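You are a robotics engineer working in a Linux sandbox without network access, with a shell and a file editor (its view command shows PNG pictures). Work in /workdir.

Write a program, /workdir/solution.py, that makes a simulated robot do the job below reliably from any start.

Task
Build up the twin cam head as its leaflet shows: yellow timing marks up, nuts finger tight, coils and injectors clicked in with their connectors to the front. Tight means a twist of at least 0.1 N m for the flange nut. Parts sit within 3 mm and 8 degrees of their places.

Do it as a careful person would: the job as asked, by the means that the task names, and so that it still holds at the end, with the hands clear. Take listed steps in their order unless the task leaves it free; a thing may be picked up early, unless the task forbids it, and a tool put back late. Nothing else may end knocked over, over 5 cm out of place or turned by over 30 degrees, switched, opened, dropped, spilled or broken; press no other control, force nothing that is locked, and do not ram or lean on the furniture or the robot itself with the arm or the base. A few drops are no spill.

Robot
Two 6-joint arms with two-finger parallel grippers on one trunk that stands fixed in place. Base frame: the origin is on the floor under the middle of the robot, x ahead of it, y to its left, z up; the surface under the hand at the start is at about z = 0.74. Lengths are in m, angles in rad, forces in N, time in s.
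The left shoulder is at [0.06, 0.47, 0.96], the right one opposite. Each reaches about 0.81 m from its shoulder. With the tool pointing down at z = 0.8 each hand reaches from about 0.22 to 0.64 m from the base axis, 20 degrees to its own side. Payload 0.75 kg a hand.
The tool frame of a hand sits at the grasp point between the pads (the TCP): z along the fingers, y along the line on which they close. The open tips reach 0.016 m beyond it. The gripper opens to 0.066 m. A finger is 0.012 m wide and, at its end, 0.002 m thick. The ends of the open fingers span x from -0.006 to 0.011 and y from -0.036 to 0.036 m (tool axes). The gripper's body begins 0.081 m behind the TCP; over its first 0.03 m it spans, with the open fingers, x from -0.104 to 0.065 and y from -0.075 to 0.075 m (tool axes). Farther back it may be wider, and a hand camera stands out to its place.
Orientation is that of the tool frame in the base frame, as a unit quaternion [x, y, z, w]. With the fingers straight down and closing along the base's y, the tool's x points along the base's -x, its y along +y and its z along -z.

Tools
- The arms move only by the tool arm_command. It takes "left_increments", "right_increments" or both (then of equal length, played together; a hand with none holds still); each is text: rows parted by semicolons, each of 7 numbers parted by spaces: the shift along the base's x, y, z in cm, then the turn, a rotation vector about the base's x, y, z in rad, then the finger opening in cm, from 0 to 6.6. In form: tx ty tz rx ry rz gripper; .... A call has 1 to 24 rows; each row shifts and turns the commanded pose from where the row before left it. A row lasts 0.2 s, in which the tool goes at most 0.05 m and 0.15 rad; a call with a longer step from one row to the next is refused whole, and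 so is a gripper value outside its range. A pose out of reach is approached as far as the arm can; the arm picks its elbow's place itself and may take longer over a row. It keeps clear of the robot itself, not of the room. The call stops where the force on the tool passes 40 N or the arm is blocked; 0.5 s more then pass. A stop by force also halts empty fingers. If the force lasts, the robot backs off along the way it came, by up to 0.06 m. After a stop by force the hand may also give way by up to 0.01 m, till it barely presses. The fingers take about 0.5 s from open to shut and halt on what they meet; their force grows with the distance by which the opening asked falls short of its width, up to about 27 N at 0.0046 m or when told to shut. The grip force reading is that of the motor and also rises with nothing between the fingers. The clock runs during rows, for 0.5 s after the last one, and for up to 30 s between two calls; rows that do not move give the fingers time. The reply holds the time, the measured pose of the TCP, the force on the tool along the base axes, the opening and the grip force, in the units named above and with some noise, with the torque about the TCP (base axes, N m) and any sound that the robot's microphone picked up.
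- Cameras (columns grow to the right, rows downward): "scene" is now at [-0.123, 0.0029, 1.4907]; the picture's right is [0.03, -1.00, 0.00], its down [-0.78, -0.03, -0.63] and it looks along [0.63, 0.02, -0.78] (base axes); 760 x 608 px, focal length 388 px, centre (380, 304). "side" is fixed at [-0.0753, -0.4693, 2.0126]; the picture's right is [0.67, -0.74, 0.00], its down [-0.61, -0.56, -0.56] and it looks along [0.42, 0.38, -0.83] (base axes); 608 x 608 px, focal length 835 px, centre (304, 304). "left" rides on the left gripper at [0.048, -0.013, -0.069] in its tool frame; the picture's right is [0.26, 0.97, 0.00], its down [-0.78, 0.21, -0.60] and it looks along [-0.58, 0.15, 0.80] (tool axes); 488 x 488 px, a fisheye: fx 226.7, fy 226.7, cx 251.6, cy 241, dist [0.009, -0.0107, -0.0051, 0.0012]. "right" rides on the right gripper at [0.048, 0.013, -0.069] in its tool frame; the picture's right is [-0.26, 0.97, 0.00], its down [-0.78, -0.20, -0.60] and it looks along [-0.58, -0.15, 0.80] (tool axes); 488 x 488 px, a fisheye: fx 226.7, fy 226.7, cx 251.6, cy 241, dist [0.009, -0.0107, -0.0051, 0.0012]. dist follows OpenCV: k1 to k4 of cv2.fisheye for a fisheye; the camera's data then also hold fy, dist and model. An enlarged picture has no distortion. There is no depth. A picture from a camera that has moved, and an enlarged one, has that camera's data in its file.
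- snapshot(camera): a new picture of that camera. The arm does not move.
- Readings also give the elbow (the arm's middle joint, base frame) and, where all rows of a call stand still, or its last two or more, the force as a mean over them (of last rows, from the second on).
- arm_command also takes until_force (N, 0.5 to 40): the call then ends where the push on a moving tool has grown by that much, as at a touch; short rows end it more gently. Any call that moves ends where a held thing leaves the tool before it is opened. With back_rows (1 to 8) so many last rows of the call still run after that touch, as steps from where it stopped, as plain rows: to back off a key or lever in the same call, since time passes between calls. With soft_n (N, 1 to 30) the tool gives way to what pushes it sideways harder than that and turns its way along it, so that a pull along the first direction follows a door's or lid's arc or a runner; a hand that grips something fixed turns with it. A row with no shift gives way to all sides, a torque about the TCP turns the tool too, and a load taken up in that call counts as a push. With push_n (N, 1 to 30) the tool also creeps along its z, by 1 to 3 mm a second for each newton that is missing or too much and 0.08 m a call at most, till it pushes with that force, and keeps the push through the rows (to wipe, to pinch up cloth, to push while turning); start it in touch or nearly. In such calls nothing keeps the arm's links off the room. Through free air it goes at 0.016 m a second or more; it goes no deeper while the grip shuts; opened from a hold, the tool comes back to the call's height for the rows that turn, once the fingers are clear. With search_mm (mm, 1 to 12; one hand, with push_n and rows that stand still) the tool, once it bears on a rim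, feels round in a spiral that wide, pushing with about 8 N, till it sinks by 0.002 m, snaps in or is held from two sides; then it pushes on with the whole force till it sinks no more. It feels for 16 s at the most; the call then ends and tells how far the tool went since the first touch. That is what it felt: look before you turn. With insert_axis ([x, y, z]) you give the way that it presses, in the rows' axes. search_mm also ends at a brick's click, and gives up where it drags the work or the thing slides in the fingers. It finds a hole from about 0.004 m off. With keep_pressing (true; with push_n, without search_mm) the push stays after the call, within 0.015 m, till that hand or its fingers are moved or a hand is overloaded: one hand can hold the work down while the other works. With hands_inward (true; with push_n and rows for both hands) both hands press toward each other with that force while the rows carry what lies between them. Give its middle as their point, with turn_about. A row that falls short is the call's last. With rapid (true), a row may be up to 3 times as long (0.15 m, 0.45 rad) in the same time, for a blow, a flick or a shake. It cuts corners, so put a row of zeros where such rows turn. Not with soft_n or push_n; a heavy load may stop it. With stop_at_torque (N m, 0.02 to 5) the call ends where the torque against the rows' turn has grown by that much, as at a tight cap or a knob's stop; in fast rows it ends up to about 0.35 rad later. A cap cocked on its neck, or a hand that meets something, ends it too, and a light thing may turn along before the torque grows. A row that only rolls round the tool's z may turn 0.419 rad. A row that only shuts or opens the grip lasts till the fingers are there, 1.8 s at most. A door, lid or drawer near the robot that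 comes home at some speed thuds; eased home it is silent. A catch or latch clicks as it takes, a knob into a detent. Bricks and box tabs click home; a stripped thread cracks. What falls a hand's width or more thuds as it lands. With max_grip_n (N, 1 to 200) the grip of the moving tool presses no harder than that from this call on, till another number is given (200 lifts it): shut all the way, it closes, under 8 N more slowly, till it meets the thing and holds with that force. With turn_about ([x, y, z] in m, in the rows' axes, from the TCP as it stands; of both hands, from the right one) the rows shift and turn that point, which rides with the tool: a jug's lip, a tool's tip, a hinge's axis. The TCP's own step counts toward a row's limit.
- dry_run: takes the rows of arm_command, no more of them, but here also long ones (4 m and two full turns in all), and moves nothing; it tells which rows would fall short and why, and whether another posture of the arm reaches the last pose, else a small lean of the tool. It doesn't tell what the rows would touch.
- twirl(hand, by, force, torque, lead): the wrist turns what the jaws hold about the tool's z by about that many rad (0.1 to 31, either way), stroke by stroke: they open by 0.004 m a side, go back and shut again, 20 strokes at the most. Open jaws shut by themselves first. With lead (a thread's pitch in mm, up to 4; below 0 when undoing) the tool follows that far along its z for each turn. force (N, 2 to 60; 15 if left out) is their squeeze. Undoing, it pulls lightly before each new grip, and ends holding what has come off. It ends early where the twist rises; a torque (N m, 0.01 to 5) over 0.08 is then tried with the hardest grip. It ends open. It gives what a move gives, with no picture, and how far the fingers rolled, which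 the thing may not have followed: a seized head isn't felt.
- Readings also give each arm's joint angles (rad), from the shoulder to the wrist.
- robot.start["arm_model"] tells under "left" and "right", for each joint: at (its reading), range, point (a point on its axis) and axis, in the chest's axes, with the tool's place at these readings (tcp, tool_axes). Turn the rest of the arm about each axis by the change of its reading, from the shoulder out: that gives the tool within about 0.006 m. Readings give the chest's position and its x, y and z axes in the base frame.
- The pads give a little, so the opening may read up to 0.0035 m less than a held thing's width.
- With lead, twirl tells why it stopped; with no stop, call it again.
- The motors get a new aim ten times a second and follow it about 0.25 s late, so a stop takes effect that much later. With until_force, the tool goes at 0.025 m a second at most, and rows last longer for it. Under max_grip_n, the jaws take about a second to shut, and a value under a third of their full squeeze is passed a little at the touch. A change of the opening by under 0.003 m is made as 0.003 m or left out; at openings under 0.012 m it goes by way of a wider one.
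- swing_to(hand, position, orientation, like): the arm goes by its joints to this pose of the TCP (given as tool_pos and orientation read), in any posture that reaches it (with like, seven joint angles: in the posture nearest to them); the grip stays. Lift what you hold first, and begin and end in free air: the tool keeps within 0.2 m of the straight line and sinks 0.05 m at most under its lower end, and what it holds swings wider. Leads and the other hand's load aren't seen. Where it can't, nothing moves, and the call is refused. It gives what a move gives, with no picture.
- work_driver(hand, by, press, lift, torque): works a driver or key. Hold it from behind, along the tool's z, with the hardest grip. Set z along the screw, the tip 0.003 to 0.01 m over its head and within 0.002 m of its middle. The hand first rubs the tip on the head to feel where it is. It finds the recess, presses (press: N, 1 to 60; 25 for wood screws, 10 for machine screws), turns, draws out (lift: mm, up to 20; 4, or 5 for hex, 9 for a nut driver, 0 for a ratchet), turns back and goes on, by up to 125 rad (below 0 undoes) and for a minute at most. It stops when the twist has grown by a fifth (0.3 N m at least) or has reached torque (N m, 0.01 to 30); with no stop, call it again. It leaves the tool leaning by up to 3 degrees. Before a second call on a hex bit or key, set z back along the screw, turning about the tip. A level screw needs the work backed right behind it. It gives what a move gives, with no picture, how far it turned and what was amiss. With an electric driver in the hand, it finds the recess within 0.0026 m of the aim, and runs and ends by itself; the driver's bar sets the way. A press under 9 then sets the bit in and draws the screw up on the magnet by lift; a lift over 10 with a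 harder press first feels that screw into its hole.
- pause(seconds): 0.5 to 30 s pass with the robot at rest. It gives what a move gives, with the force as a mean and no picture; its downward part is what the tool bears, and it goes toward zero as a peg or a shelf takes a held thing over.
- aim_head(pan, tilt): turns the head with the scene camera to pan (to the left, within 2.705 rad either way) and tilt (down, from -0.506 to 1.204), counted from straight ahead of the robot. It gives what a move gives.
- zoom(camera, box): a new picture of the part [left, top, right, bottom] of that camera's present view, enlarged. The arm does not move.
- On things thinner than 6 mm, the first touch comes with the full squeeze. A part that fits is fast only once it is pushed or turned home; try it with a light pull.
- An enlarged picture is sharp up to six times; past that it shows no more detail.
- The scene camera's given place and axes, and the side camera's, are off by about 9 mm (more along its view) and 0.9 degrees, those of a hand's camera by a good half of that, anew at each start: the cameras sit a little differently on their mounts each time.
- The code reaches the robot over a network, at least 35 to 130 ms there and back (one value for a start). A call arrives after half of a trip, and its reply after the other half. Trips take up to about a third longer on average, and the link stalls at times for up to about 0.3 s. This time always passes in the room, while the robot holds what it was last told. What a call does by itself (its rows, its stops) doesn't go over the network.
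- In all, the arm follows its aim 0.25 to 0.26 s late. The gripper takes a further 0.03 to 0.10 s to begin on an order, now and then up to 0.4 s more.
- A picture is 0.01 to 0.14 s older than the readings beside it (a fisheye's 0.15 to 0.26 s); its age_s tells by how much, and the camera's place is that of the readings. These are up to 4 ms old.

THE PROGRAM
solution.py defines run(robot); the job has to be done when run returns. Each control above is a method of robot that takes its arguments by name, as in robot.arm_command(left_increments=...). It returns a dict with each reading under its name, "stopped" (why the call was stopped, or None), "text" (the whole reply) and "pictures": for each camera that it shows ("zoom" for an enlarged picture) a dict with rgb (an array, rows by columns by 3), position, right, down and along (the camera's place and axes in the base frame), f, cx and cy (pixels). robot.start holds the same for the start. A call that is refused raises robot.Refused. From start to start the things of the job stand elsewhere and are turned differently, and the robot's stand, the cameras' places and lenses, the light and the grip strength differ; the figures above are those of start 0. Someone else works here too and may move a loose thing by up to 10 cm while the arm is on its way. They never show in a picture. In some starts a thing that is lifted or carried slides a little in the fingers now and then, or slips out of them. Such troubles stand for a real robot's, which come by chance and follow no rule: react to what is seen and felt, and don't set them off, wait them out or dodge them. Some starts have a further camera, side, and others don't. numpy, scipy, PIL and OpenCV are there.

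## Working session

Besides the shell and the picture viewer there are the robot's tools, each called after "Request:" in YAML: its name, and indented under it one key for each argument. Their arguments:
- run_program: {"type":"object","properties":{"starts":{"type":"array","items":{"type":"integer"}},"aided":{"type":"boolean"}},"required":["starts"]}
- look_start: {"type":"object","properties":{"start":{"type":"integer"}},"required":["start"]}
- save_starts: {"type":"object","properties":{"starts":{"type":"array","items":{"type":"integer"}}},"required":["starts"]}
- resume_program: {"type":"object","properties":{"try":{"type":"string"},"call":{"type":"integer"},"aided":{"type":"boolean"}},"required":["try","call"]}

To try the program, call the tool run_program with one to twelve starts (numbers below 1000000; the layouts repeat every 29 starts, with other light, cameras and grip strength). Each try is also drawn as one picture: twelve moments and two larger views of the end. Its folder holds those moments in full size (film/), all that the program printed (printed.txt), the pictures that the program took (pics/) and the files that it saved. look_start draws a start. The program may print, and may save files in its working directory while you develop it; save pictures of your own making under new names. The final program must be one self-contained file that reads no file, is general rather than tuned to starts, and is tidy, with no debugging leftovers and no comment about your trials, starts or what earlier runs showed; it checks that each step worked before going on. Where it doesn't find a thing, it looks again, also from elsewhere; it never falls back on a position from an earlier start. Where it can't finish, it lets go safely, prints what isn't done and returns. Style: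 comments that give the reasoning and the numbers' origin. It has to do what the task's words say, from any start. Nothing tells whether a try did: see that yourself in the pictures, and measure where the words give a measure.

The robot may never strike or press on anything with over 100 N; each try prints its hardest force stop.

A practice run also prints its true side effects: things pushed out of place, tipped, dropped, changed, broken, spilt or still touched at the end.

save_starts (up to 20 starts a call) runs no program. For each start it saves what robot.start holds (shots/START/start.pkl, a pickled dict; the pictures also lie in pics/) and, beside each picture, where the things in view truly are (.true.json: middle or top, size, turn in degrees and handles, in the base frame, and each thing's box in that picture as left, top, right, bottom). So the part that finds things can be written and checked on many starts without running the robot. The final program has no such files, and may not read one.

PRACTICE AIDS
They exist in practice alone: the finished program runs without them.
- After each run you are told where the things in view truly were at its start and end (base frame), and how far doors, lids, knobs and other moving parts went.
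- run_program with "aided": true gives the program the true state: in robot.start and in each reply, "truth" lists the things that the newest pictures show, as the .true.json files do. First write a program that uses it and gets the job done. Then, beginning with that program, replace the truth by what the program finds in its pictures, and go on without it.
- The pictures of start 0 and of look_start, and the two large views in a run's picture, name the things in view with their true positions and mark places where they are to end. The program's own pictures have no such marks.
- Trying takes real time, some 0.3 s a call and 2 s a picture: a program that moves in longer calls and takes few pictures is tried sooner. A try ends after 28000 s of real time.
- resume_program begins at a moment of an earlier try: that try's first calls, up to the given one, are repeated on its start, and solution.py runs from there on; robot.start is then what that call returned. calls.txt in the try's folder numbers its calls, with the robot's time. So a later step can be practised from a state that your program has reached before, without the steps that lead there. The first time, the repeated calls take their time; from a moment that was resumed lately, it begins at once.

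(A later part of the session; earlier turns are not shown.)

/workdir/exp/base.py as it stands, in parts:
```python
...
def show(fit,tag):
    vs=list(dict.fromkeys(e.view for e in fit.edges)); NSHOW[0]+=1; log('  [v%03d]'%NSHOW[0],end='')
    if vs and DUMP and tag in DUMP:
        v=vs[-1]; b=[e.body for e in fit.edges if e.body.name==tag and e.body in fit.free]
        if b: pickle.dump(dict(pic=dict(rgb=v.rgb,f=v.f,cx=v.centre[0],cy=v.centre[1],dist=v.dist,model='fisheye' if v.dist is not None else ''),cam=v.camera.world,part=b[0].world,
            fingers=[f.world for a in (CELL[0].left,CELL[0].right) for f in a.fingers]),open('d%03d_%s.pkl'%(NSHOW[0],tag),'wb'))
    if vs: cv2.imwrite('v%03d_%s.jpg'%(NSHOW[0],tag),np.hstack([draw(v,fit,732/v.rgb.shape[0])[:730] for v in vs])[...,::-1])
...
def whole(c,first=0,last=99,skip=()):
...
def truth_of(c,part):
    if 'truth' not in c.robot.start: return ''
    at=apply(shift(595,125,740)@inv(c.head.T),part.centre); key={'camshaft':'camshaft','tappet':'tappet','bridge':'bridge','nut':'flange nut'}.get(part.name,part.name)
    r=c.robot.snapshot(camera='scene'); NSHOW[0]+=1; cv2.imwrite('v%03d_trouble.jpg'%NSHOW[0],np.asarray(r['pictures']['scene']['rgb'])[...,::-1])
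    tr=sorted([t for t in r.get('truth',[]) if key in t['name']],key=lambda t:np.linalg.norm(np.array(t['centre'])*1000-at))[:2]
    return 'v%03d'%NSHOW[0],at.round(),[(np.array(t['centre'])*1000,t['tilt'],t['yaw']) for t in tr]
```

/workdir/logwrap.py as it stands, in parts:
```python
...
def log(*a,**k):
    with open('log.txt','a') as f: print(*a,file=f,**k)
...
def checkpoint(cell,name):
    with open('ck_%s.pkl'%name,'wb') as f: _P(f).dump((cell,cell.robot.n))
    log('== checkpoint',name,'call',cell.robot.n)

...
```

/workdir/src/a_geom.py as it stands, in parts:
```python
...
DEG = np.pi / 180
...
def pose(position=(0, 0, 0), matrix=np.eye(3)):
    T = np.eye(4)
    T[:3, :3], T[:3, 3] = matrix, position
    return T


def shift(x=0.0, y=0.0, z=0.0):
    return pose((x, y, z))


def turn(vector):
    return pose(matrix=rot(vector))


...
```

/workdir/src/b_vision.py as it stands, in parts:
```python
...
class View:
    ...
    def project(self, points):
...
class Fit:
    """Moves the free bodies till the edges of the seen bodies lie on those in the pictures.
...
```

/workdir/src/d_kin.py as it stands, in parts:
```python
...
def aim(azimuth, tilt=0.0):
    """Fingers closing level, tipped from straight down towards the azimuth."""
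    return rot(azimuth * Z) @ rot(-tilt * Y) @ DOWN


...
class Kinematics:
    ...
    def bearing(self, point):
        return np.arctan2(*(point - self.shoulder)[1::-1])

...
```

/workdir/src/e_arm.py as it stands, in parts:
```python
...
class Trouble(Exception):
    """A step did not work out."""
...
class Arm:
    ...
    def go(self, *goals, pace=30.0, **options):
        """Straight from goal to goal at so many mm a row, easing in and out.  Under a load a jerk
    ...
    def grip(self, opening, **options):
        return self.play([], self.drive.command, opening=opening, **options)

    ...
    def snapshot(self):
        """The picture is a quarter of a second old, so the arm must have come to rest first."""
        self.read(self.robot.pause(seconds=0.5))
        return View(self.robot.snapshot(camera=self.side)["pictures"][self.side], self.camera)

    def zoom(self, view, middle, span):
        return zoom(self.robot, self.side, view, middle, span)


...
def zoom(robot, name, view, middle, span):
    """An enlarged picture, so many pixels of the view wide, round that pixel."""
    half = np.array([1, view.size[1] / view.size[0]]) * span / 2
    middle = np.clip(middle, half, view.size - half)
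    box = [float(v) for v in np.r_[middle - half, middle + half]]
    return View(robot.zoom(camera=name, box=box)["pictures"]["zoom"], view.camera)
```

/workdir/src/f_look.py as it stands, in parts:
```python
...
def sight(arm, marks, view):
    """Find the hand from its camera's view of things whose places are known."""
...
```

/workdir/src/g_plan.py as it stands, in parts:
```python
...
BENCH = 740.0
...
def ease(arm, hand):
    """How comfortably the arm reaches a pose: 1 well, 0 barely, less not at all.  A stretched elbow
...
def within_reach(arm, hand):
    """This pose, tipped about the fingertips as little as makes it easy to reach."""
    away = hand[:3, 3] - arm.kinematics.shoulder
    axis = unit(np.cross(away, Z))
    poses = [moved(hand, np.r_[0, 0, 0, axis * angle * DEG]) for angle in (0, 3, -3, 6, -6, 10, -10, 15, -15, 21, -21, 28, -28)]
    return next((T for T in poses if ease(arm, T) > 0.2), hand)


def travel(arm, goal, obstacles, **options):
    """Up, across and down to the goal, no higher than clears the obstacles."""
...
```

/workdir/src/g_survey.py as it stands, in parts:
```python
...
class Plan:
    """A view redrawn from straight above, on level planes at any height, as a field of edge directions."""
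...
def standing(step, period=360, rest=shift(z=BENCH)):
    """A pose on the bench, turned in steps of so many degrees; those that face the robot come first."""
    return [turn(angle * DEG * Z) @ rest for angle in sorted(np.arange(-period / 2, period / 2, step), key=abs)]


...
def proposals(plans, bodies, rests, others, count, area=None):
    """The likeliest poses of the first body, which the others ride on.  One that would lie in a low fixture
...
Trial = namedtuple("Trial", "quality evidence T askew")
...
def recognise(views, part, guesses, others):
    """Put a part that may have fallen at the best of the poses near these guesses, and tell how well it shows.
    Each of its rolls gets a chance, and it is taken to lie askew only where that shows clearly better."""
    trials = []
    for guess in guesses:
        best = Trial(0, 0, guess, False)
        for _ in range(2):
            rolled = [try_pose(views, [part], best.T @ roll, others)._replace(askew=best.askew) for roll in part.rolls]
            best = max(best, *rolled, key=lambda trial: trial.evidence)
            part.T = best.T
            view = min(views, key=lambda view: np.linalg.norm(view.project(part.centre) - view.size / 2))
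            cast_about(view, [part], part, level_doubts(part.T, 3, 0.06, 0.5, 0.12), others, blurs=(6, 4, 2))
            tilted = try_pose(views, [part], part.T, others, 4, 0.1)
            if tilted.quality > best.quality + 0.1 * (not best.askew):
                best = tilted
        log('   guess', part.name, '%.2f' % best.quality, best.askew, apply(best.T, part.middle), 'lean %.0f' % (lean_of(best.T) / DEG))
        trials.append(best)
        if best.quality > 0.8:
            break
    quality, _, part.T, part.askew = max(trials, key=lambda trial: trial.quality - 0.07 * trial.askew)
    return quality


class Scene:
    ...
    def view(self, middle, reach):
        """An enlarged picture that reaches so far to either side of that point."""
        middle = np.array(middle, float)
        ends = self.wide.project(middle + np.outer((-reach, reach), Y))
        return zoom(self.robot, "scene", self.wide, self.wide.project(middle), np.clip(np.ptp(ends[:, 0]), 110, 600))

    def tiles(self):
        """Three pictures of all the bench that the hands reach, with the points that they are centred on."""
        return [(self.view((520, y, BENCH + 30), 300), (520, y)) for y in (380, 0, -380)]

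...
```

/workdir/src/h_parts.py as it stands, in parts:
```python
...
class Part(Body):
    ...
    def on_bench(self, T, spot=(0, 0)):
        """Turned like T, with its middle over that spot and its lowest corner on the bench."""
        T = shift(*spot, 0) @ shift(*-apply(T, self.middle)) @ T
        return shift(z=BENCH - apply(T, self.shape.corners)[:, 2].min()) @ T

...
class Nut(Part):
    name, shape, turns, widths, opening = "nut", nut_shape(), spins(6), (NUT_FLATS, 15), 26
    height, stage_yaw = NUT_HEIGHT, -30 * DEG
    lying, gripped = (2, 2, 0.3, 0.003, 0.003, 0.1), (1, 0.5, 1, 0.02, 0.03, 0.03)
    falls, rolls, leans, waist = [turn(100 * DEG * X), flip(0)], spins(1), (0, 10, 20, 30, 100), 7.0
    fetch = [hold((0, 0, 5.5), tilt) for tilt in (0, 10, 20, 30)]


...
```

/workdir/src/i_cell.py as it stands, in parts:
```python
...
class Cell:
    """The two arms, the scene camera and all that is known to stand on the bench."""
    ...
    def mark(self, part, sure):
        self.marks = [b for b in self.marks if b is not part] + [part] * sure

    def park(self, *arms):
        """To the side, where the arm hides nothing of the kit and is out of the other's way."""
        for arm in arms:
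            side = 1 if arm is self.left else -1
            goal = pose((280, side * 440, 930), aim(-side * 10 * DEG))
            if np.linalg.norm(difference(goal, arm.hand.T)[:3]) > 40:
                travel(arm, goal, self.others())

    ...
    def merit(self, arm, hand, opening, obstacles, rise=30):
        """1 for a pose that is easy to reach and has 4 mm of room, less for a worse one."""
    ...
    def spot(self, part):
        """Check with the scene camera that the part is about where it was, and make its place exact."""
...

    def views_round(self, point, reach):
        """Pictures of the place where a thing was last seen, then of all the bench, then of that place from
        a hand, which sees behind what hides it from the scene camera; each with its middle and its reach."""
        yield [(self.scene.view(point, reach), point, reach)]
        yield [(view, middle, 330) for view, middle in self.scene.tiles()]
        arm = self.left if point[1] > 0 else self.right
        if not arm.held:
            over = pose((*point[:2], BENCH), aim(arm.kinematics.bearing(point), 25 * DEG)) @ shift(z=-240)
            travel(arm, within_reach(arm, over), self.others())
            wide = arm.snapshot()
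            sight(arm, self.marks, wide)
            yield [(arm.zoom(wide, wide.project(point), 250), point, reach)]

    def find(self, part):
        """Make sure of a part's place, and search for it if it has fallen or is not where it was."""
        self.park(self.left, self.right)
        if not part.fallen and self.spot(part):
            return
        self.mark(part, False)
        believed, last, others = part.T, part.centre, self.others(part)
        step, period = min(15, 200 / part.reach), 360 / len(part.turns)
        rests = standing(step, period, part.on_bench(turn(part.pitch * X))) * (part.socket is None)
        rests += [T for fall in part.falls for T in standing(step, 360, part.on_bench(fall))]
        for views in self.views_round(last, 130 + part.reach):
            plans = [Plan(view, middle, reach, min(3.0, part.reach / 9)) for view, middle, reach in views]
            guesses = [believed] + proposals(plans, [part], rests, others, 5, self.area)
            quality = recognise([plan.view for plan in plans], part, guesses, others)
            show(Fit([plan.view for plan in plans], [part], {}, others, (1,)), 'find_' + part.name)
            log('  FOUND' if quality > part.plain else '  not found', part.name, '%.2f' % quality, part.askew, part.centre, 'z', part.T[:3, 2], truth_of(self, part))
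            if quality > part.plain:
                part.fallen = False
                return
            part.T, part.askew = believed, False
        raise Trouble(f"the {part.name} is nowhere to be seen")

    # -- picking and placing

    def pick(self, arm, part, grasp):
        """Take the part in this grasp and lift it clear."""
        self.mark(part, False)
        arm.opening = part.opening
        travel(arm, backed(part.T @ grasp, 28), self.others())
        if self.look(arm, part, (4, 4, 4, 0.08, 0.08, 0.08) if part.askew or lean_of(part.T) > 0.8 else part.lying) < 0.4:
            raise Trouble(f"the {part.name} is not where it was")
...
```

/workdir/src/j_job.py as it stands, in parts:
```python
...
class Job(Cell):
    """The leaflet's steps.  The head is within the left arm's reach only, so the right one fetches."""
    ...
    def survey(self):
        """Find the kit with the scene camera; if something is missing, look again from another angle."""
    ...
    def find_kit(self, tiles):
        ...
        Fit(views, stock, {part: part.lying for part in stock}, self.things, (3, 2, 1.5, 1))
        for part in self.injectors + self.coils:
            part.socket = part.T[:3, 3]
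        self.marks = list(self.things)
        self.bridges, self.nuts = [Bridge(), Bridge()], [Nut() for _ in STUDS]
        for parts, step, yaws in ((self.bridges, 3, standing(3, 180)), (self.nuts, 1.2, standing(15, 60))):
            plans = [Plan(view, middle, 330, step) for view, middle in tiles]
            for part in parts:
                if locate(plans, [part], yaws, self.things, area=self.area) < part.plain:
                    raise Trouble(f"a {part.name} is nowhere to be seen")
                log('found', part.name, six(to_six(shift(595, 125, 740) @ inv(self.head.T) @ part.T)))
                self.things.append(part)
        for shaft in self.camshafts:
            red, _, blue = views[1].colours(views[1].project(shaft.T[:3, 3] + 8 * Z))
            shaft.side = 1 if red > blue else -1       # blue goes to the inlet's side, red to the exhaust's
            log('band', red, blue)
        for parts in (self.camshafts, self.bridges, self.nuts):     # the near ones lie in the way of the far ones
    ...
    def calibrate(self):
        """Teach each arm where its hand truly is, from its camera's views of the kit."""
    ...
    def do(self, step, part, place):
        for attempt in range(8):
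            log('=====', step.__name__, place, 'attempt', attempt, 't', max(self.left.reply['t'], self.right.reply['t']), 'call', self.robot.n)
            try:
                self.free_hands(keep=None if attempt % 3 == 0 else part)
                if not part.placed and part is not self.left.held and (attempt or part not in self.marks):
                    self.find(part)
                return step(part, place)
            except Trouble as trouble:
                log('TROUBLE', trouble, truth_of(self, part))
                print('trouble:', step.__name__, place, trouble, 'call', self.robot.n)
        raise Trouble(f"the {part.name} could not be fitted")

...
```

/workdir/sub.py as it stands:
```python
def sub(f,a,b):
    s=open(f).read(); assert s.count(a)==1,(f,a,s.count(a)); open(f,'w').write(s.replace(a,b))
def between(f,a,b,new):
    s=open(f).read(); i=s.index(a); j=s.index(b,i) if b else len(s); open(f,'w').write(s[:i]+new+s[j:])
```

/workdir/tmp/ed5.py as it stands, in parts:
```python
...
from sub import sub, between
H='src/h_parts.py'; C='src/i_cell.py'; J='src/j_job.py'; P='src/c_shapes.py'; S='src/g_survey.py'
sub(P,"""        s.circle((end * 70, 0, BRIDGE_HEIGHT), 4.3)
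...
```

```bash
cd /workdir && python3 - <<'E'
import cv2,numpy as np,glob
ims=[]
for f in ['runs/051_start3/v010_find_nut.jpg','runs/051_start3/v015_find_nut.jpg','runs/051_start3/v020_find_nut.jpg']+sorted(glob.glob('runs/046_start9/v*_spot_nut.jpg'))[:5]:
    im=cv2.imread(f); m=(im[...,1]>220)&(im[...,0]<90)&(im[...,2]<120); ys,xs=np.nonzero(m); y,x=int(np.median(ys)),int(np.median(xs))
    ims.append(cv2.resize(im[y-45:y+45,x-45:x+45],(360,360),interpolation=cv2.INTER_CUBIC))
cv2.imwrite('tmp/m.png',np.vstack([np.hstack(ims[:4]),np.hstack(ims[4:])]))
E
```

```text
(no output)
```

View /workdir/tmp/m.png

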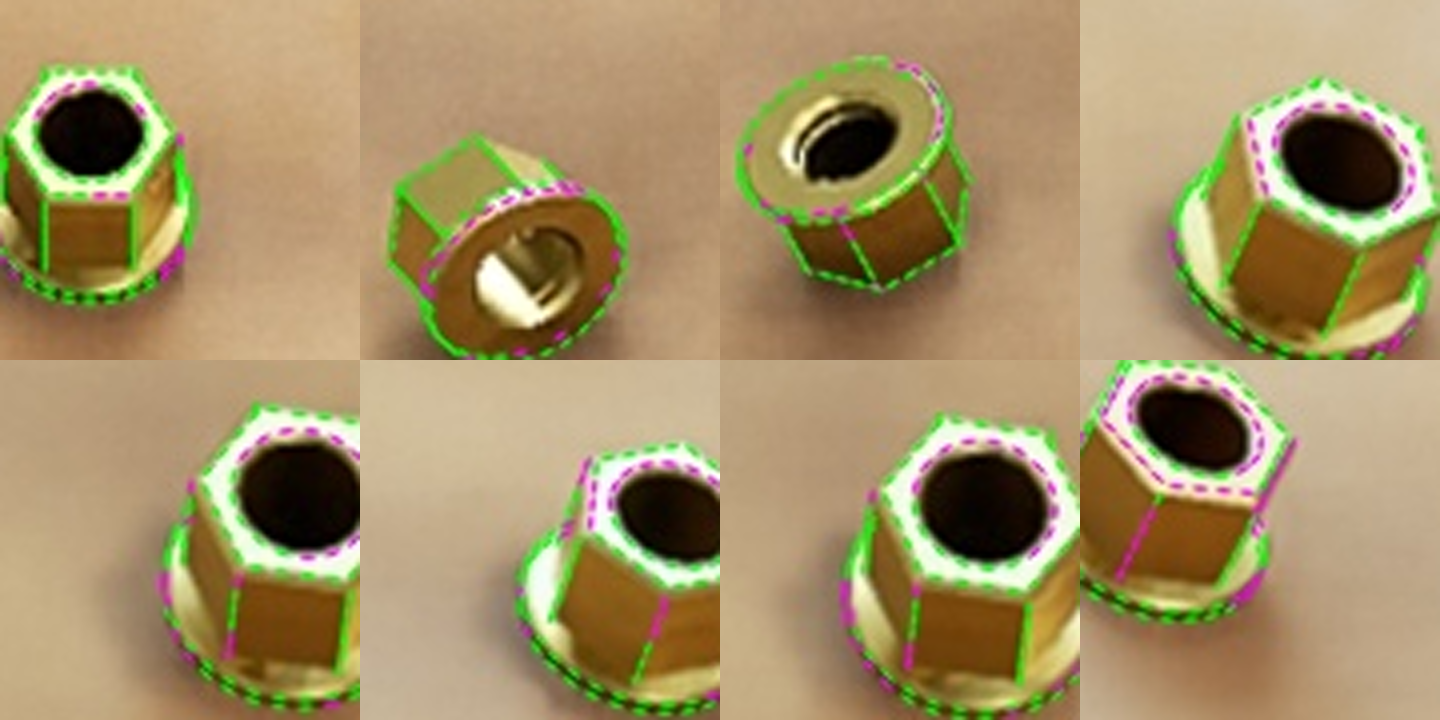

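```bash
cd /workdir && cat > tmp/ed6.py <<'E'
import sys; sys.path.insert(0,'/workdir')
from sub import sub, between
H='src/h_parts.py'; C='src/i_cell.py'; J='src/j_job.py'; P='src/c_shapes.py'; S='src/g_survey.py'
sub(H,"    lying, gripped = (2, 2, 0.3, 0.003, 0.003, 0.1), (1, 0.5, 1, 0.02, 0.03, 0.03)","    lying, gripped, plain = (2, 2, 0.3, 0.003, 0.003, 0.1), (1, 0.5, 1, 0.02, 0.03, 0.03), 0.55")
sub(J,"area=self.area) < part.plain:","area=self.area) < part.plain - 0.05:")
between(C,"    def views_round(","    # -- picking and placing",'''    def views_round(self, point, reach):
        """Pictures of the place where a thing was last seen, then of all the bench, then of that place from
        a hand, which sees behind what hides it from the scene camera; each with its middle and its reach."""
        yield [(self.scene.view(point, reach), point, reach)]
        yield [(view, middle, 330) for view, middle in self.scene.tiles()]
        arm = self.left if point[1] > 0 else self.right
        over = within_reach(arm, pose((*point[:2], BENCH), aim(arm.kinematics.bearing(point), 30 * DEG)) @ shift(z=-220))
        if not arm.held and ease(arm, over) > 0:
            travel(arm, over, self.others())
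            wide = arm.snapshot()
            sight(arm, self.marks, wide)
            yield [(arm.zoom(wide, wide.project(point), 250), point, reach)]

    def find(self, part):
        """Make sure of a part's place, and search for it if it has fallen or is not where it was."""
        self.park(self.left, self.right)
        if not part.fallen and self.spot(part):
            return
        self.mark(part, False)
        believed, last, others = part.T, part.centre, self.others(part)
        step, period = min(15, 200 / part.reach), 360 / len(part.turns)
        rests = standing(step, period, part.on_bench(turn(part.pitch * X))) * (part.socket is None)
        rests += [T for fall in part.falls for T in standing(step, 360, part.on_bench(fall))]
        best = Trial(part.plain - 0.05, 0, believed, False)
        for pictures in self.views_round(last, 130 + part.reach):
            plans = [Plan(view, middle, reach, min(3.0, part.reach / 9)) for view, middle, reach in pictures]
            guesses = [best.T] + proposals(plans, [part], rests, others, 5, self.area)
            best = max(best, recognise([plan.view for plan in plans], part, guesses, others), key=lambda trial: trial.quality)
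            part.T, part.askew = best.T, best.askew
            show(Fit([plan.view for plan in plans], [part], {}, others, (1,)), 'find_' + part.name)
            log('  FOUND' if best.evidence else '  not found', part.name, '%.2f' % best.quality, part.askew, part.centre, 'z', part.T[:3, 2], truth_of(self, part))
            if best.quality > part.plain + 0.08:
                break
        if not best.evidence:
            raise Trouble(f"the {part.name} is nowhere to be seen")
        part.fallen = False

''')
sub(S,'''    """Put a part that may have fallen at the best of the poses near these guesses, and tell how well it shows.
    Each of its rolls gets a chance, and it is taken to lie askew only where that shows clearly better."""''','''    """The best of the poses near these guesses for a part that may have fallen.  Each of its rolls
    gets a chance, and it is taken to lie askew only where that shows clearly better."""''')
sub(S,"""    quality, _, part.T, part.askew = max(trials, key=lambda trial: trial.quality - 0.07 * trial.askew)
    return quality
""","""    return max(trials, key=lambda trial: trial.quality - 0.07 * trial.askew)
""")
sub(J,"""                if not part.placed and part is not self.left.held and (attempt or part not in self.marks):
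""","""                if attempt == 2:        # perhaps something else has been moved, and is in the way
                    for other in self.camshafts + self.bridges + self.nuts:
                        if not (other is part or other.placed or other in self.marks):
                            self.find(other)
                if not part.placed and part is not self.left.held and (attempt or part not in self.marks):
""")
E
python3 tmp/ed6.py
cat > exp/drops.py <<'E'
RND=np.random.default_rng(); _pick=Cell.pick; DROPS={'tappet':3,'camshaft':3,'bridge':2,'nut':3,'injector':2,'coil':2}
def _p(self,arm,part,grasp):
    _pick(self,arm,part,grasp)
    n=getattr(part,'drops',0)
    if DROPS[part.name]>0 and n<(2 if part.name=='camshaft' else 1) and RND.random()<0.6+0.4*(part.socket is not None):
        DROPS[part.name]-=1; part.drops=n+1
        T=shift(z=RND.uniform(0,12))@arm.hand.T
        if part.name in('tappet','nut') and RND.random()<0.8:
            for a in RND.permutation([60,-60,50,-50,40]):
                U=shift(z=8)@T@turn(a*DEG*Y)
                if self.merit(arm,U,30,self.others(),0)>0.1: T=U; break
        arm.go(T,pace=10,free=False); log('DROP',part.name,'call',self.robot.n); checkpoint(self,'drop%d'%self.robot.n)
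        arm.grip(arm.width+RND.uniform(4,9)); arm.grip(0)
        log('did not drop')
Cell.pick=_p
def _rd(self,nut,*a): pass
Job.run_down=_rd
def experiment(robot):
    c=Job(robot); c.survey(); c.calibrate(); checkpoint(c,'cal'); whole(c)
E
./mk.sh exp/base.py exp/drops.py
```

```text
(no output)
```

Request:
run_program:
  starts: [1,4,7,9]
  aided: true

```text
start 1: the program ran to its end; ended at 1608 s after 911 calls; force stops 4, the hardest at 51 N; side effects: none; picture: runs/052_start1/film.png
truly, at the start (base frame, m): bucket tappet middle [0.525, 0.325, 0.755], turned -90.0 degrees; bucket tappet middle [0.525, 0.377, 0.755], turned -90.0 degrees; bucket tappet middle [0.525, 0.429, 0.755], turned -90.0 degrees; bucket tappet middle [0.525, 0.481, 0.755], turned -90.0 degrees; bucket tappet middle [0.581, 0.325, 0.755], turned -90.0 degrees; bucket tappet middle [0.581, 0.377, 0.755], turned -90.0 degrees; bucket tappet middle [0.581, 0.429, 0.755], turned -90.0 degrees; bucket tappet middle [0.581, 0.481, 0.755], turned -90.0 degrees; blue banded camshaft middle [0.619, -0.18, 0.773], turned -90.0 degrees; red banded camshaft middle [0.683, -0.18, 0.773], turned -90.0 degrees; bearing bridge middle [0.557, -0.137, 0.749], turned 0.0 degrees; bearing bridge middle [0.431, -0.155, 0.749], turned -35.0 degrees; flange nut middle [0.543, -0.244, 0.746], turned -82.0 degrees; flange nut middle [0.621, -0.342, 0.746], turned -93.0 degrees; flange nut middle [0.541, -0.296, 0.746], turned -99.0 degrees; flange nut middle [0.37, -0.285, 0.746], turned -67.0 degrees
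truly, at the end (base frame, m): bucket tappet middle [0.55, 0.063, 0.823], turned -110.0 degrees; bucket tappet middle [0.55, 0.099, 0.823], turned -164.0 degrees; bucket tappet middle [0.55, 0.151, 0.823], turned -1.0 degrees; bucket tappet middle [0.55, 0.187, 0.823], turned -169.0 degrees; bucket tappet middle [0.59, 0.324, 0.759], turned -87.0 degrees; bucket tappet middle [0.618, 0.337, 0.757], turned 126.0 degrees; bucket tappet middle [0.64, 0.151, 0.823], turned -74.0 degrees; bucket tappet middle [0.64, 0.187, 0.823], turned -164.0 degrees; blue banded camshaft middle [0.55, 0.131, 0.85], turned -90.0 degrees; red banded camshaft middle [0.64, 0.13, 0.85], turned -90.0 degrees; bearing bridge middle [0.595, 0.22, 0.859], turned -90.0 degrees; bearing bridge middle [0.595, 0.03, 0.859], turned -90.0 degrees; flange nut middle [0.543, -0.244, 0.746], turned -82.0 degrees; flange nut middle [0.621, -0.342, 0.746], turned -93.0 degrees; flange nut middle [0.541, -0.296, 0.746], turned -99.0 degrees; flange nut middle [0.665, 0.03, 0.882], turned -20.0 degrees
trouble: fit_tappet (45, -62) the tappet slipped out of the fingers call 53
trouble: fit_tappet (45, -62) the fingers do not get to the tappet call 71
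trouble: fit_tappet (45, -62) the tappet is not where it was call 86
trouble: fit_tappet (45, -62) the fingers missed the tappet call 104
trouble: fit_tappet (45, -62) the fingers do not get to the tappet call 123
trouble: fit_tappet (45, -62) the tappet is not where it was call 136
trouble: fit_tappet (45, -62) the tappet is not where it was call 143
trouble: fit_tappet (45, -62) the tappet is not where it was call 150
FAILED 0 the tappet could not be fitted
trouble: fit_tappet (45, -26) the tappet slipped out of the fingers call 169
trouble: fit_tappet (45, -26) the left arm was stopped on its way call 178
trouble: fit_tappet (45, -26) no hand can get at the tappet call 193
trouble: fit_tappet (45, -26) no hand can get at the tappet call 195
trouble: fit_tappet (45, -26) no hand can get at the tappet call 197
trouble: fit_tappet (45, -26) no hand can get at the tappet call 199
trouble: fit_tappet (45, -26) no hand can get at the tappet call 201
trouble: fit_tappet (45, -26) no hand can get at the tappet call 203
FAILED 1 the tappet could not be fitted
trouble: fit_tappet (45, 62) the tappet slipped out of the fingers call 252
trouble: fit_tappet (-45, 26) the tappet is not where it was call 375
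trouble: fit_camshaft -1 the camshaft slipped out of the fingers call 499
trouble: fit_camshaft 1 the camshaft slipped out of the fingers call 544
trouble: fit_camshaft 1 the camshaft slipped out of the fingers call 565
trouble: fit_bridge -95 the bridge slipped out of the fingers call 639
trouble: fit_bridge 95 the bridge slipped out of the fingers call 735
trouble: fit_nut (70, -95) the nut slipped out of the fingers call 785
trouble: fit_nut (70, -95) the nut slipped out of the fingers call 877
trouble: fit_nut (70, -95) no hand can get at the nut call 893
trouble: fit_nut (70, -95) no hand can get at the nut call 902
trouble: fit_nut (70, -95) no hand can get at the nut call 904
trouble: fit_nut (70, -95) no hand can get at the nut call 906
trouble: fit_nut (70, -95) no hand can get at the nut call 908
trouble: fit_nut (70, -95) no hand can get at the nut call 910
FAILED 12 the nut could not be fitted
NOT DONE [0, 1, 12]

start 4: the program ran to its end; ended at 1261 s after 616 calls; force stops 0; side effects: none; picture: runs/052_start4/film.png
truly, at the start (base frame, m): bucket tappet middle [0.525, 0.325, 0.755], turned -90.0 degrees; bucket tappet middle [0.525, 0.377, 0.755], turned -90.0 degrees; bucket tappet middle [0.525, 0.429, 0.755], turned -90.0 degrees; bucket tappet middle [0.525, 0.481, 0.755], turned -90.0 degrees; bucket tappet middle [0.581, 0.325, 0.755], turned -90.0 degrees; bucket tappet middle [0.581, 0.377, 0.755], turned -90.0 degrees; bucket tappet middle [0.581, 0.429, 0.755], turned -90.0 degrees; bucket tappet middle [0.581, 0.481, 0.755], turned -90.0 degrees; blue banded camshaft middle [0.619, -0.18, 0.773], turned -90.0 degrees; red banded camshaft middle [0.683, -0.18, 0.773], turned -90.0 degrees; bearing bridge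 middle [0.447, -0.023, 0.749], turned -8.0 degrees; bearing bridge middle [0.55, -0.105, 0.749], turned 0.0 degrees; flange nut middle [0.454, -0.212, 0.746], turned -63.0 degrees; flange nut middle [0.563, -0.345, 0.746], turned -70.0 degrees; flange nut middle [0.47, -0.273, 0.746], turned -112.0 degrees; flange nut middle [0.561, -0.29, 0.746], turned -56.0 degrees
truly, at the end (base frame, m): bucket tappet middle [0.528, 0.317, 0.759], turned -119.0 degrees; bucket tappet middle [0.55, 0.099, 0.823], turned -150.0 degrees; bucket tappet middle [0.55, 0.151, 0.823], turned -120.0 degrees; bucket tappet middle [0.55, 0.187, 0.823], turned 135.0 degrees; bucket tappet middle [0.64, 0.063, 0.823], turned -104.0 degrees; bucket tappet middle [0.64, 0.099, 0.823], turned 178.0 degrees; bucket tappet middle [0.64, 0.151, 0.823], turned -75.0 degrees; bucket tappet middle [0.579, 0.472, 0.76], turned 13.0 degrees; blue banded camshaft middle [0.55, 0.13, 0.85], turned -90.0 degrees; red banded camshaft middle [0.303, 0.0, 0.76], turned -90.0 degrees; bearing bridge middle [0.447, -0.023, 0.749], turned -8.0 degrees; bearing bridge middle [0.55, -0.105, 0.749], turned 0.0 degrees; flange nut middle [0.454, -0.212, 0.746], turned -63.0 degrees; flange nut middle [0.563, -0.345, 0.746], turned -70.0 degrees; flange nut middle [0.47, -0.273, 0.746], turned -112.0 degrees; flange nut middle [0.561, -0.29, 0.746], turned -56.0 degrees
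trouble: fit_tappet (45, -62) the tappet slipped out of the fingers call 54
trouble: fit_tappet (45, 62) the tappet slipped out of the fingers call 158
trouble: fit_tappet (45, 62) the tappet is not where it was call 166
trouble: fit_tappet (45, 62) the tappet is not where it was call 179
trouble: fit_tappet (45, 62) the tappet is not where it was call 186
trouble: fit_tappet (45, 62) the tappet is not where it was call 193
trouble: fit_tappet (45, 62) the tappet is not where it was call 202
trouble: fit_tappet (45, 62) no hand can get at the tappet call 205
trouble: fit_tappet (45, 62) no hand can get at the tappet call 207
FAILED 3 the tappet could not be fitted
trouble: fit_tappet (-45, -62) the tappet slipped out of the fingers call 223
trouble: fit_tappet (-45, -62) the tappet is not where it was call 231
trouble: fit_tappet (-45, -62) the tappet is not where it was call 244
trouble: fit_tappet (-45, -62) the tappet is not where it was call 251
trouble: fit_tappet (-45, -62) the tappet is not where it was call 258
trouble: fit_tappet (-45, -62) the tappet is not where it was call 265
trouble: fit_tappet (-45, -62) the tappet is not where it was call 272
trouble: fit_tappet (-45, -62) the tappet is not where it was call 279
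FAILED 4 the tappet could not be fitted
trouble: fit_camshaft -1 the camshaft slipped out of the fingers call 396
trouble: fit_camshaft -1 the camshaft slipped out of the fingers call 414
trouble: fit_camshaft 1 the camshaft slipped out of the fingers call 491
trouble: fit_camshaft 1 the right arm does not reach [ 685. -182.  785.] call 498
trouble: fit_camshaft 1 the camshaft is nowhere to be seen call 541
trouble: fit_camshaft 1 the camshaft is not where it was call 558
trouble: fit_camshaft 1 the camshaft is nowhere to be seen call 572
trouble: fit_camshaft 1 the camshaft is nowhere to be seen call 586
trouble: fit_camshaft 1 the camshaft is nowhere to be seen call 600
trouble: fit_camshaft 1 the camshaft is nowhere to be seen call 614
FAILED 9 the camshaft could not be fitted
NOT DONE [3, 4, 9]

start 7: the program ran to its end; ended at 1011 s after 521 calls; force stops 9, the hardest at 52 N; side effects: twin inlet is still touched; picture: runs/052_start7/film.png
truly, at the start (base frame, m): bucket tappet middle [0.525, 0.325, 0.755], turned -90.0 degrees; bucket tappet middle [0.525, 0.377, 0.755], turned -90.0 degrees; bucket tappet middle [0.525, 0.429, 0.755], turned -90.0 degrees; bucket tappet middle [0.525, 0.481, 0.755], turned -90.0 degrees; bucket tappet middle [0.581, 0.325, 0.755], turned -90.0 degrees; bucket tappet middle [0.581, 0.377, 0.755], turned -90.0 degrees; bucket tappet middle [0.581, 0.429, 0.755], turned -90.0 degrees; bucket tappet middle [0.581, 0.481, 0.755], turned -90.0 degrees; blue banded camshaft middle [0.619, -0.18, 0.773], turned -90.0 degrees; red banded camshaft middle [0.683, -0.18, 0.773], turned -90.0 degrees; bearing bridge middle [0.436, -0.138, 0.749], turned 5.0 degrees; bearing bridge middle [0.496, -0.115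, 0.749], turned -11.0 degrees; flange nut middle [0.559, -0.261, 0.746], turned -110.0 degrees; flange nut middle [0.557, -0.314, 0.746], turned -115.0 degrees; flange nut middle [0.463, -0.278, 0.746], turned -112.0 degrees; flange nut middle [0.407, -0.303, 0.746], turned -55.0 degrees
truly, at the end (base frame, m): bucket tappet middle [0.55, 0.063, 0.823], turned -89.0 degrees; bucket tappet middle [0.55, 0.099, 0.823], turned -165.0 degrees; bucket tappet middle [0.55, 0.151, 0.823], turned -119.0 degrees; bucket tappet middle [0.55, 0.187, 0.823], turned -165.0 degrees; bucket tappet middle [0.64, 0.063, 0.823], turned -74.0 degrees; bucket tappet middle [0.617, 0.385, 0.754], turned 3.0 degrees; bucket tappet middle [0.64, 0.151, 0.823], turned -150.0 degrees; bucket tappet middle [0.587, 0.489, 0.76], turned -120.0 degrees; blue banded camshaft middle [0.212, -0.004, 0.76], turned -85.0 degrees; red banded camshaft middle [0.683, -0.18, 0.773], turned -90.0 degrees; bearing bridge middle [0.436, -0.138, 0.749], turned 5.0 degrees; bearing bridge middle [0.496, -0.115, 0.749], turned -11.0 degrees; flange nut middle [0.559, -0.261, 0.746], turned -110.0 degrees; flange nut middle [0.557, -0.314, 0.746], turned -115.0 degrees; flange nut middle [0.463, -0.278, 0.746], turned -112.0 degrees; flange nut middle [0.407, -0.303, 0.746], turned -55.0 degrees
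trouble: fit_tappet (45, -62) the tappet slipped out of the fingers call 53
trouble: fit_tappet (45, -26) the tappet slipped out of the fingers call 94
trouble: fit_tappet (45, -26) the fingers do not get to the tappet call 112
trouble: fit_tappet (45, -26) the tappet is not where it was call 127
trouble: fit_tappet (45, -26) the fingers missed the tappet call 140
trouble: fit_tappet (45, -26) the left arm was stopped on its way call 150
trouble: fit_tappet (45, -26) the left arm was stopped on its way call 154
trouble: fit_tappet (45, -26) the left arm was stopped on its way call 160
trouble: fit_tappet (45, -26) the left arm was stopped on its way call 164
FAILED 1 the tappet could not be fitted
trouble: fit_tappet (45, 62) the tappet slipped out of the fingers call 206
trouble: fit_tappet (45, 62) the tappet is not where it was call 223
trouble: fit_tappet (45, 62) no hand can get at the tappet call 243
trouble: fit_tappet (45, 62) the left arm was stopped on its way call 247
trouble: fit_tappet (45, 62) the left arm was stopped on its way call 251
trouble: fit_tappet (45, 62) the left arm was stopped on its way call 255
trouble: fit_tappet (45, 62) the left arm was stopped on its way call 259
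trouble: fit_tappet (45, 62) the left arm was stopped on its way call 265
FAILED 3 the tappet could not be fitted
trouble: fit_camshaft -1 the camshaft slipped out of the fingers call 429
trouble: fit_camshaft -1 the camshaft slipped out of the fingers call 459
trouble: fit_camshaft -1 the left arm was stopped on its way call 479
trouble: fit_camshaft -1 the camshaft is nowhere to be seen call 488
trouble: fit_camshaft -1 the camshaft is nowhere to be seen call 496
trouble: fit_camshaft -1 the camshaft is nowhere to be seen call 504
trouble: fit_camshaft -1 the camshaft is nowhere to be seen call 512
trouble: fit_camshaft -1 the camshaft is nowhere to be seen call 520
FAILED 8 the camshaft could not be fitted
NOT DONE [1, 3, 8]

start 9: the program ran to its end; ended at 1099 s after 553 calls; force stops 0; side effects: twin inlet is still touched; picture: runs/052_start9/film.png
truly, at the start (base frame, m): bucket tappet middle [0.525, 0.325, 0.755], turned -90.0 degrees; bucket tappet middle [0.525, 0.377, 0.755], turned -90.0 degrees; bucket tappet middle [0.525, 0.429, 0.755], turned -90.0 degrees; bucket tappet middle [0.525, 0.481, 0.755], turned -90.0 degrees; bucket tappet middle [0.581, 0.325, 0.755], turned -90.0 degrees; bucket tappet middle [0.581, 0.377, 0.755], turned -90.0 degrees; bucket tappet middle [0.581, 0.429, 0.755], turned -90.0 degrees; bucket tappet middle [0.581, 0.481, 0.755], turned -90.0 degrees; blue banded camshaft middle [0.619, -0.18, 0.773], turned -90.0 degrees; red banded camshaft middle [0.683, -0.18, 0.773], turned -90.0 degrees; bearing bridge middle [0.431, -0.138, 0.749], turned 8.0 degrees; bearing bridge middle [0.549, -0.109, 0.749], turned -4.0 degrees; flange nut middle [0.444, -0.254, 0.746], turned -87.0 degrees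; flange nut middle [0.492, -0.218, 0.746], turned -100.0 degrees; flange nut middle [0.545, -0.265, 0.746], turned -77.0 degrees; flange nut middle [0.538, -0.338, 0.746], turned -63.0 degrees
truly, at the end (base frame, m): bucket tappet middle [0.55, 0.063, 0.823], turned 70.0 degrees; bucket tappet middle [0.55, 0.099, 0.823], turned -165.0 degrees; bucket tappet middle [0.55, 0.151, 0.823], turned -120.0 degrees; bucket tappet middle [0.55, 0.187, 0.823], turned -180.0 degrees; bucket tappet middle [0.579, 0.333, 0.759], turned -150.0 degrees; bucket tappet middle [0.64, 0.099, 0.823], turned -59.0 degrees; bucket tappet middle [0.64, 0.151, 0.823], turned -150.0 degrees; bucket tappet middle [0.579, 0.488, 0.759], turned -148.0 degrees; blue banded camshaft middle [0.224, -0.013, 0.764], turned -79.0 degrees; red banded camshaft middle [0.683, -0.18, 0.773], turned -90.0 degrees; bearing bridge middle [0.431, -0.138, 0.749], turned 8.0 degrees; bearing bridge middle [0.549, -0.109, 0.749], turned -4.0 degrees; flange nut middle [0.444, -0.254, 0.746], turned -87.0 degrees; flange nut middle [0.492, -0.218, 0.746], turned -100.0 degrees; flange nut middle [0.545, -0.265, 0.746], turned -77.0 degrees; flange nut middle [0.538, -0.338, 0.746], turned -63.0 degrees
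trouble: fit_tappet (45, -62) the tappet slipped out of the fingers call 53
trouble: fit_tappet (45, -62) no hand can get at the tappet call 61
trouble: fit_tappet (45, -62) no hand can get at the tappet call 69
trouble: fit_tappet (45, -62) no hand can get at the tappet call 71
trouble: fit_tappet (45, -62) no hand can get at the tappet call 73
trouble: fit_tappet (45, -62) no hand can get at the tappet call 75
trouble: fit_tappet (45, -62) no hand can get at the tappet call 77
trouble: fit_tappet (45, -62) no hand can get at the tappet call 79
FAILED 0 the tappet could not be fitted
trouble: fit_tappet (45, 62) the tappet slipped out of the fingers call 153
trouble: fit_tappet (45, 62) the tappet is not where it was call 161
trouble: fit_tappet (45, 62) the tappet is not where it was call 174
trouble: fit_tappet (45, 62) the tappet is not where it was call 181
trouble: fit_tappet (45, 62) the tappet is not where it was call 190
trouble: fit_tappet (45, 62) the tappet is not where it was call 199
trouble: fit_tappet (45, 62) the tappet is not where it was call 206
trouble: fit_tappet (45, 62) the tappet is not where it was call 213
FAILED 3 the tappet could not be fitted
trouble: fit_tappet (-45, -62) the tappet slipped out of the fingers call 226
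trouble: fit_camshaft -1 the camshaft slipped out of the fingers call 437
trouble: fit_camshaft -1 the fingers do not get to the camshaft call 463
trouble: fit_camshaft -1 the camshaft slipped out of the fingers call 486
trouble: fit_camshaft -1 the camshaft is nowhere to be seen call 499
trouble: fit_camshaft -1 the camshaft is nowhere to be seen call 512
trouble: fit_camshaft -1 the camshaft is nowhere to be seen call 525
trouble: fit_camshaft -1 the camshaft is nowhere to be seen call 538
trouble: fit_camshaft -1 the camshaft is nowhere to be seen call 551
FAILED 8 the camshaft could not be fitted
NOT DONE [0, 3, 8]
```

```bash
cd /workdir && python3 - <<'E'
from sub import sub
sub('src/j_job.py',"                print('trouble:', step.__name__, place, trouble, 'call', self.robot.n)\n","")
E
cat > lg2.sh <<'E'
#!/bin/bash
# lg2.sh RUN FROMCALL LINES : recovery log
sed -n "/call $2\$/,\$p" runs/$1/log.txt | grep -v "guess [0-9]\|lower\|   down\|poised\|go miss" | sed 's/np.float64//g; s/np.True_/T/g; s/np.False_/F/g; s/array//g; s/  */ /g' | cut -c1-${4:-175} | head -$3
E
chmod +x lg2.sh; ./lg2.sh 052_start1 53 32; echo; ./lg2.sh 052_start9 53 18
```

```text
===== fit_tappet (45, -62) attempt 1 t 85.5 call 53
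 guess tappet 0.51 True [571.74 317.04 753.26] lean 169
 guess tappet 0.57 True [598.72 320.09 761.9 ] lean 74
 guess tappet 0.36 False [641.15 272.56 759.27] lean 90
 guess tappet 0.69 True [554.7 250.39 760.41] lean 71
 guess tappet 0.62 True [656.86 343.15 774.46] lean 91
 guess tappet 0.48 False [731.73 389.82 753.27] lean 90
 [v003] FOUND tappet 0.69 True [554.7 250.39 760.41] z [0. 0.94 0.33] ('v004', ([549., 253., 760.]), [(([525., 325., 755.]), 0, -90.0), (([592., 325., 760.]), 69, -87.0)])
 grasp tappet left merit 0.72 tool [ 0.57 0. -0.82] [ 3.28 0. 17.29]
 grasp tappet left merit 0.69 tool [ 0.64 0. -0.77] [ 3.06 0. 17.57]
 [v005] look tappet marks 0.73 part 0.57 0.59 [ 7.56 11.03 25.8 -4.49 18.34 -0.01] hand [-0. -0.11 0.03 0.01 -0. -0.01]
 STOPPED stopped in row 5 (left hand): the force on the tool passed its limit at 40 N (the readings are from after the stop); the commanded pose is now the measured one [ 4.7 
 STOPPED stopped in row 3 (left hand): the force on the tool passed its limit at 51 N (the readings are from after the stop); the commanded pose is now the measured one [-2. 0
 STOPPED stopped in row 6 (left hand): the force on the tool passed its limit at 46 N (the readings are from after the stop); the commanded pose is now the measured one [-2.6 
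 at [ 12.92 5.6 26.34 -2.4 -16.28 2.17]
TROUBLE the fingers do not get to the tappet ('v006', ([540., 281., 756.]), [(([524., 325., 755.]), 0, -101.0), (([592., 325., 760.]), 69, -87.0)])
===== fit_tappet (45, -62) attempt 2 t 122.2 call 71
 [v007] spot bridge 0.92 [-0.03 -0.07 -0.07 -0.04 0. -0.02]
 [v008] spot bridge 0.86 [ 0.01 0.02 -0. 0.01 -0.02 -0.08]
 [v009] spot nut 0.62 [-0.35 -0.11 -0. 0. 0. 3.97]
 [v010] spot nut 0.71 [ 0.22 -0.32 0. 0. -0.01 0.66]
 [v011] spot nut 0.75 [-0.12 -0.27 -0. 0. -0.01 -4.19]
 [v012] spot nut 0.71 [ 0.35 -0.04 -0. 0. -0. -0.29]
 [v013] spot tappet 0.11 [-2.83 -3.99 -0.04 0.01 0. -0.01]
 guess tappet 0.63 True [547.69 278.99 748.51] lean 110
 guess tappet 0.59 True [603.92 328.74 756.86] lean 104
 guess tappet 0.36 False [641.31 272.83 759.27] lean 90
 guess tappet 0.67 True [543.92 252.84 753.74] lean 71
 guess tappet 0.60 True [656.67 343.1 774.37] lean 91
 guess tappet 0.25 False [601.12 266.16 759.27] lean 90
 [v014] FOUND tappet 0.67 True [543.92 252.84 753.74] z [0. 0.94 0.33] ('v015', ([538., 255., 754.]), [(([524., 325., 755.]), 0, -101.0), (([592., 325., 760.]), 69, -87.0)])
 grasp tappet left merit 0.60 tool [ 0.71 0. -0.71] [ 2.83 0. 17.83]

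===== fit_tappet (45, -62) attempt 1 t 85.8 call 53
 guess tappet 0.29 False [576.31 332.21 754.53] lean 180
 guess tappet 0.44 False [634.46 409.19 773.27] lean 90
 guess tappet 0.57 False [663.72 431.32 773.27] lean 90
 guess tappet 0.43 False [637.16 350.31 773.27] lean 90
 guess tappet 0.64 True [532.42 257.79 762.67] lean 71
 guess tappet 0.19 False [488.96 240.95 773.27] lean 90
 [v003] FOUND tappet 0.57 False [663.72 431.32 773.27] z [-0.49 0.87 0. ] ('v004', ([671., 424., 773.]), [(([581., 429., 755.]), 0, -90.0), (([581., 377., 755.]), 0, -90.0)])
 guess tappet 0.54 False [663.62 431.63 773.27] lean 90
 guess tappet 0.61 False [662.36 477.55 773.27] lean 90
 guess tappet 0.80 False [705.43 12.35 753.27] lean 90
 [v005] FOUND tappet 0.80 False [705.43 12.35 753.27] z [-0. 1. 0.] ('v006', ([706., 4., 753.]), [(([579., 333., 759.]), 104, -150.0), (([525., 325., 755.]), 0, -90.0)])
 grasp tappet left merit -1.06 tool [ 0.17 0. -0.98] [ 1.58 0. 15.28]
 grasp tappet right merit -1.06 tool [ 0. 0. -1.] [ 0. 0. 12.]
TROUBLE no hand can get at the tappet ('v007', ([706., 4., 753.]), [(([579., 333., 759.]), 104, -150.0), (([525., 325., 755.]), 0, -90.0)])
===== fit_tappet (45, -62) attempt 2 t 89.9 call 61
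 [v008] spot bridge 0.82 [ 0.01 -0.09 0.03 -0.05 0.02 -0.02]
 [v009] spot bridge 0.78 [ 0.02 -0.07 -0. 0.01 0.04 0. ]
```

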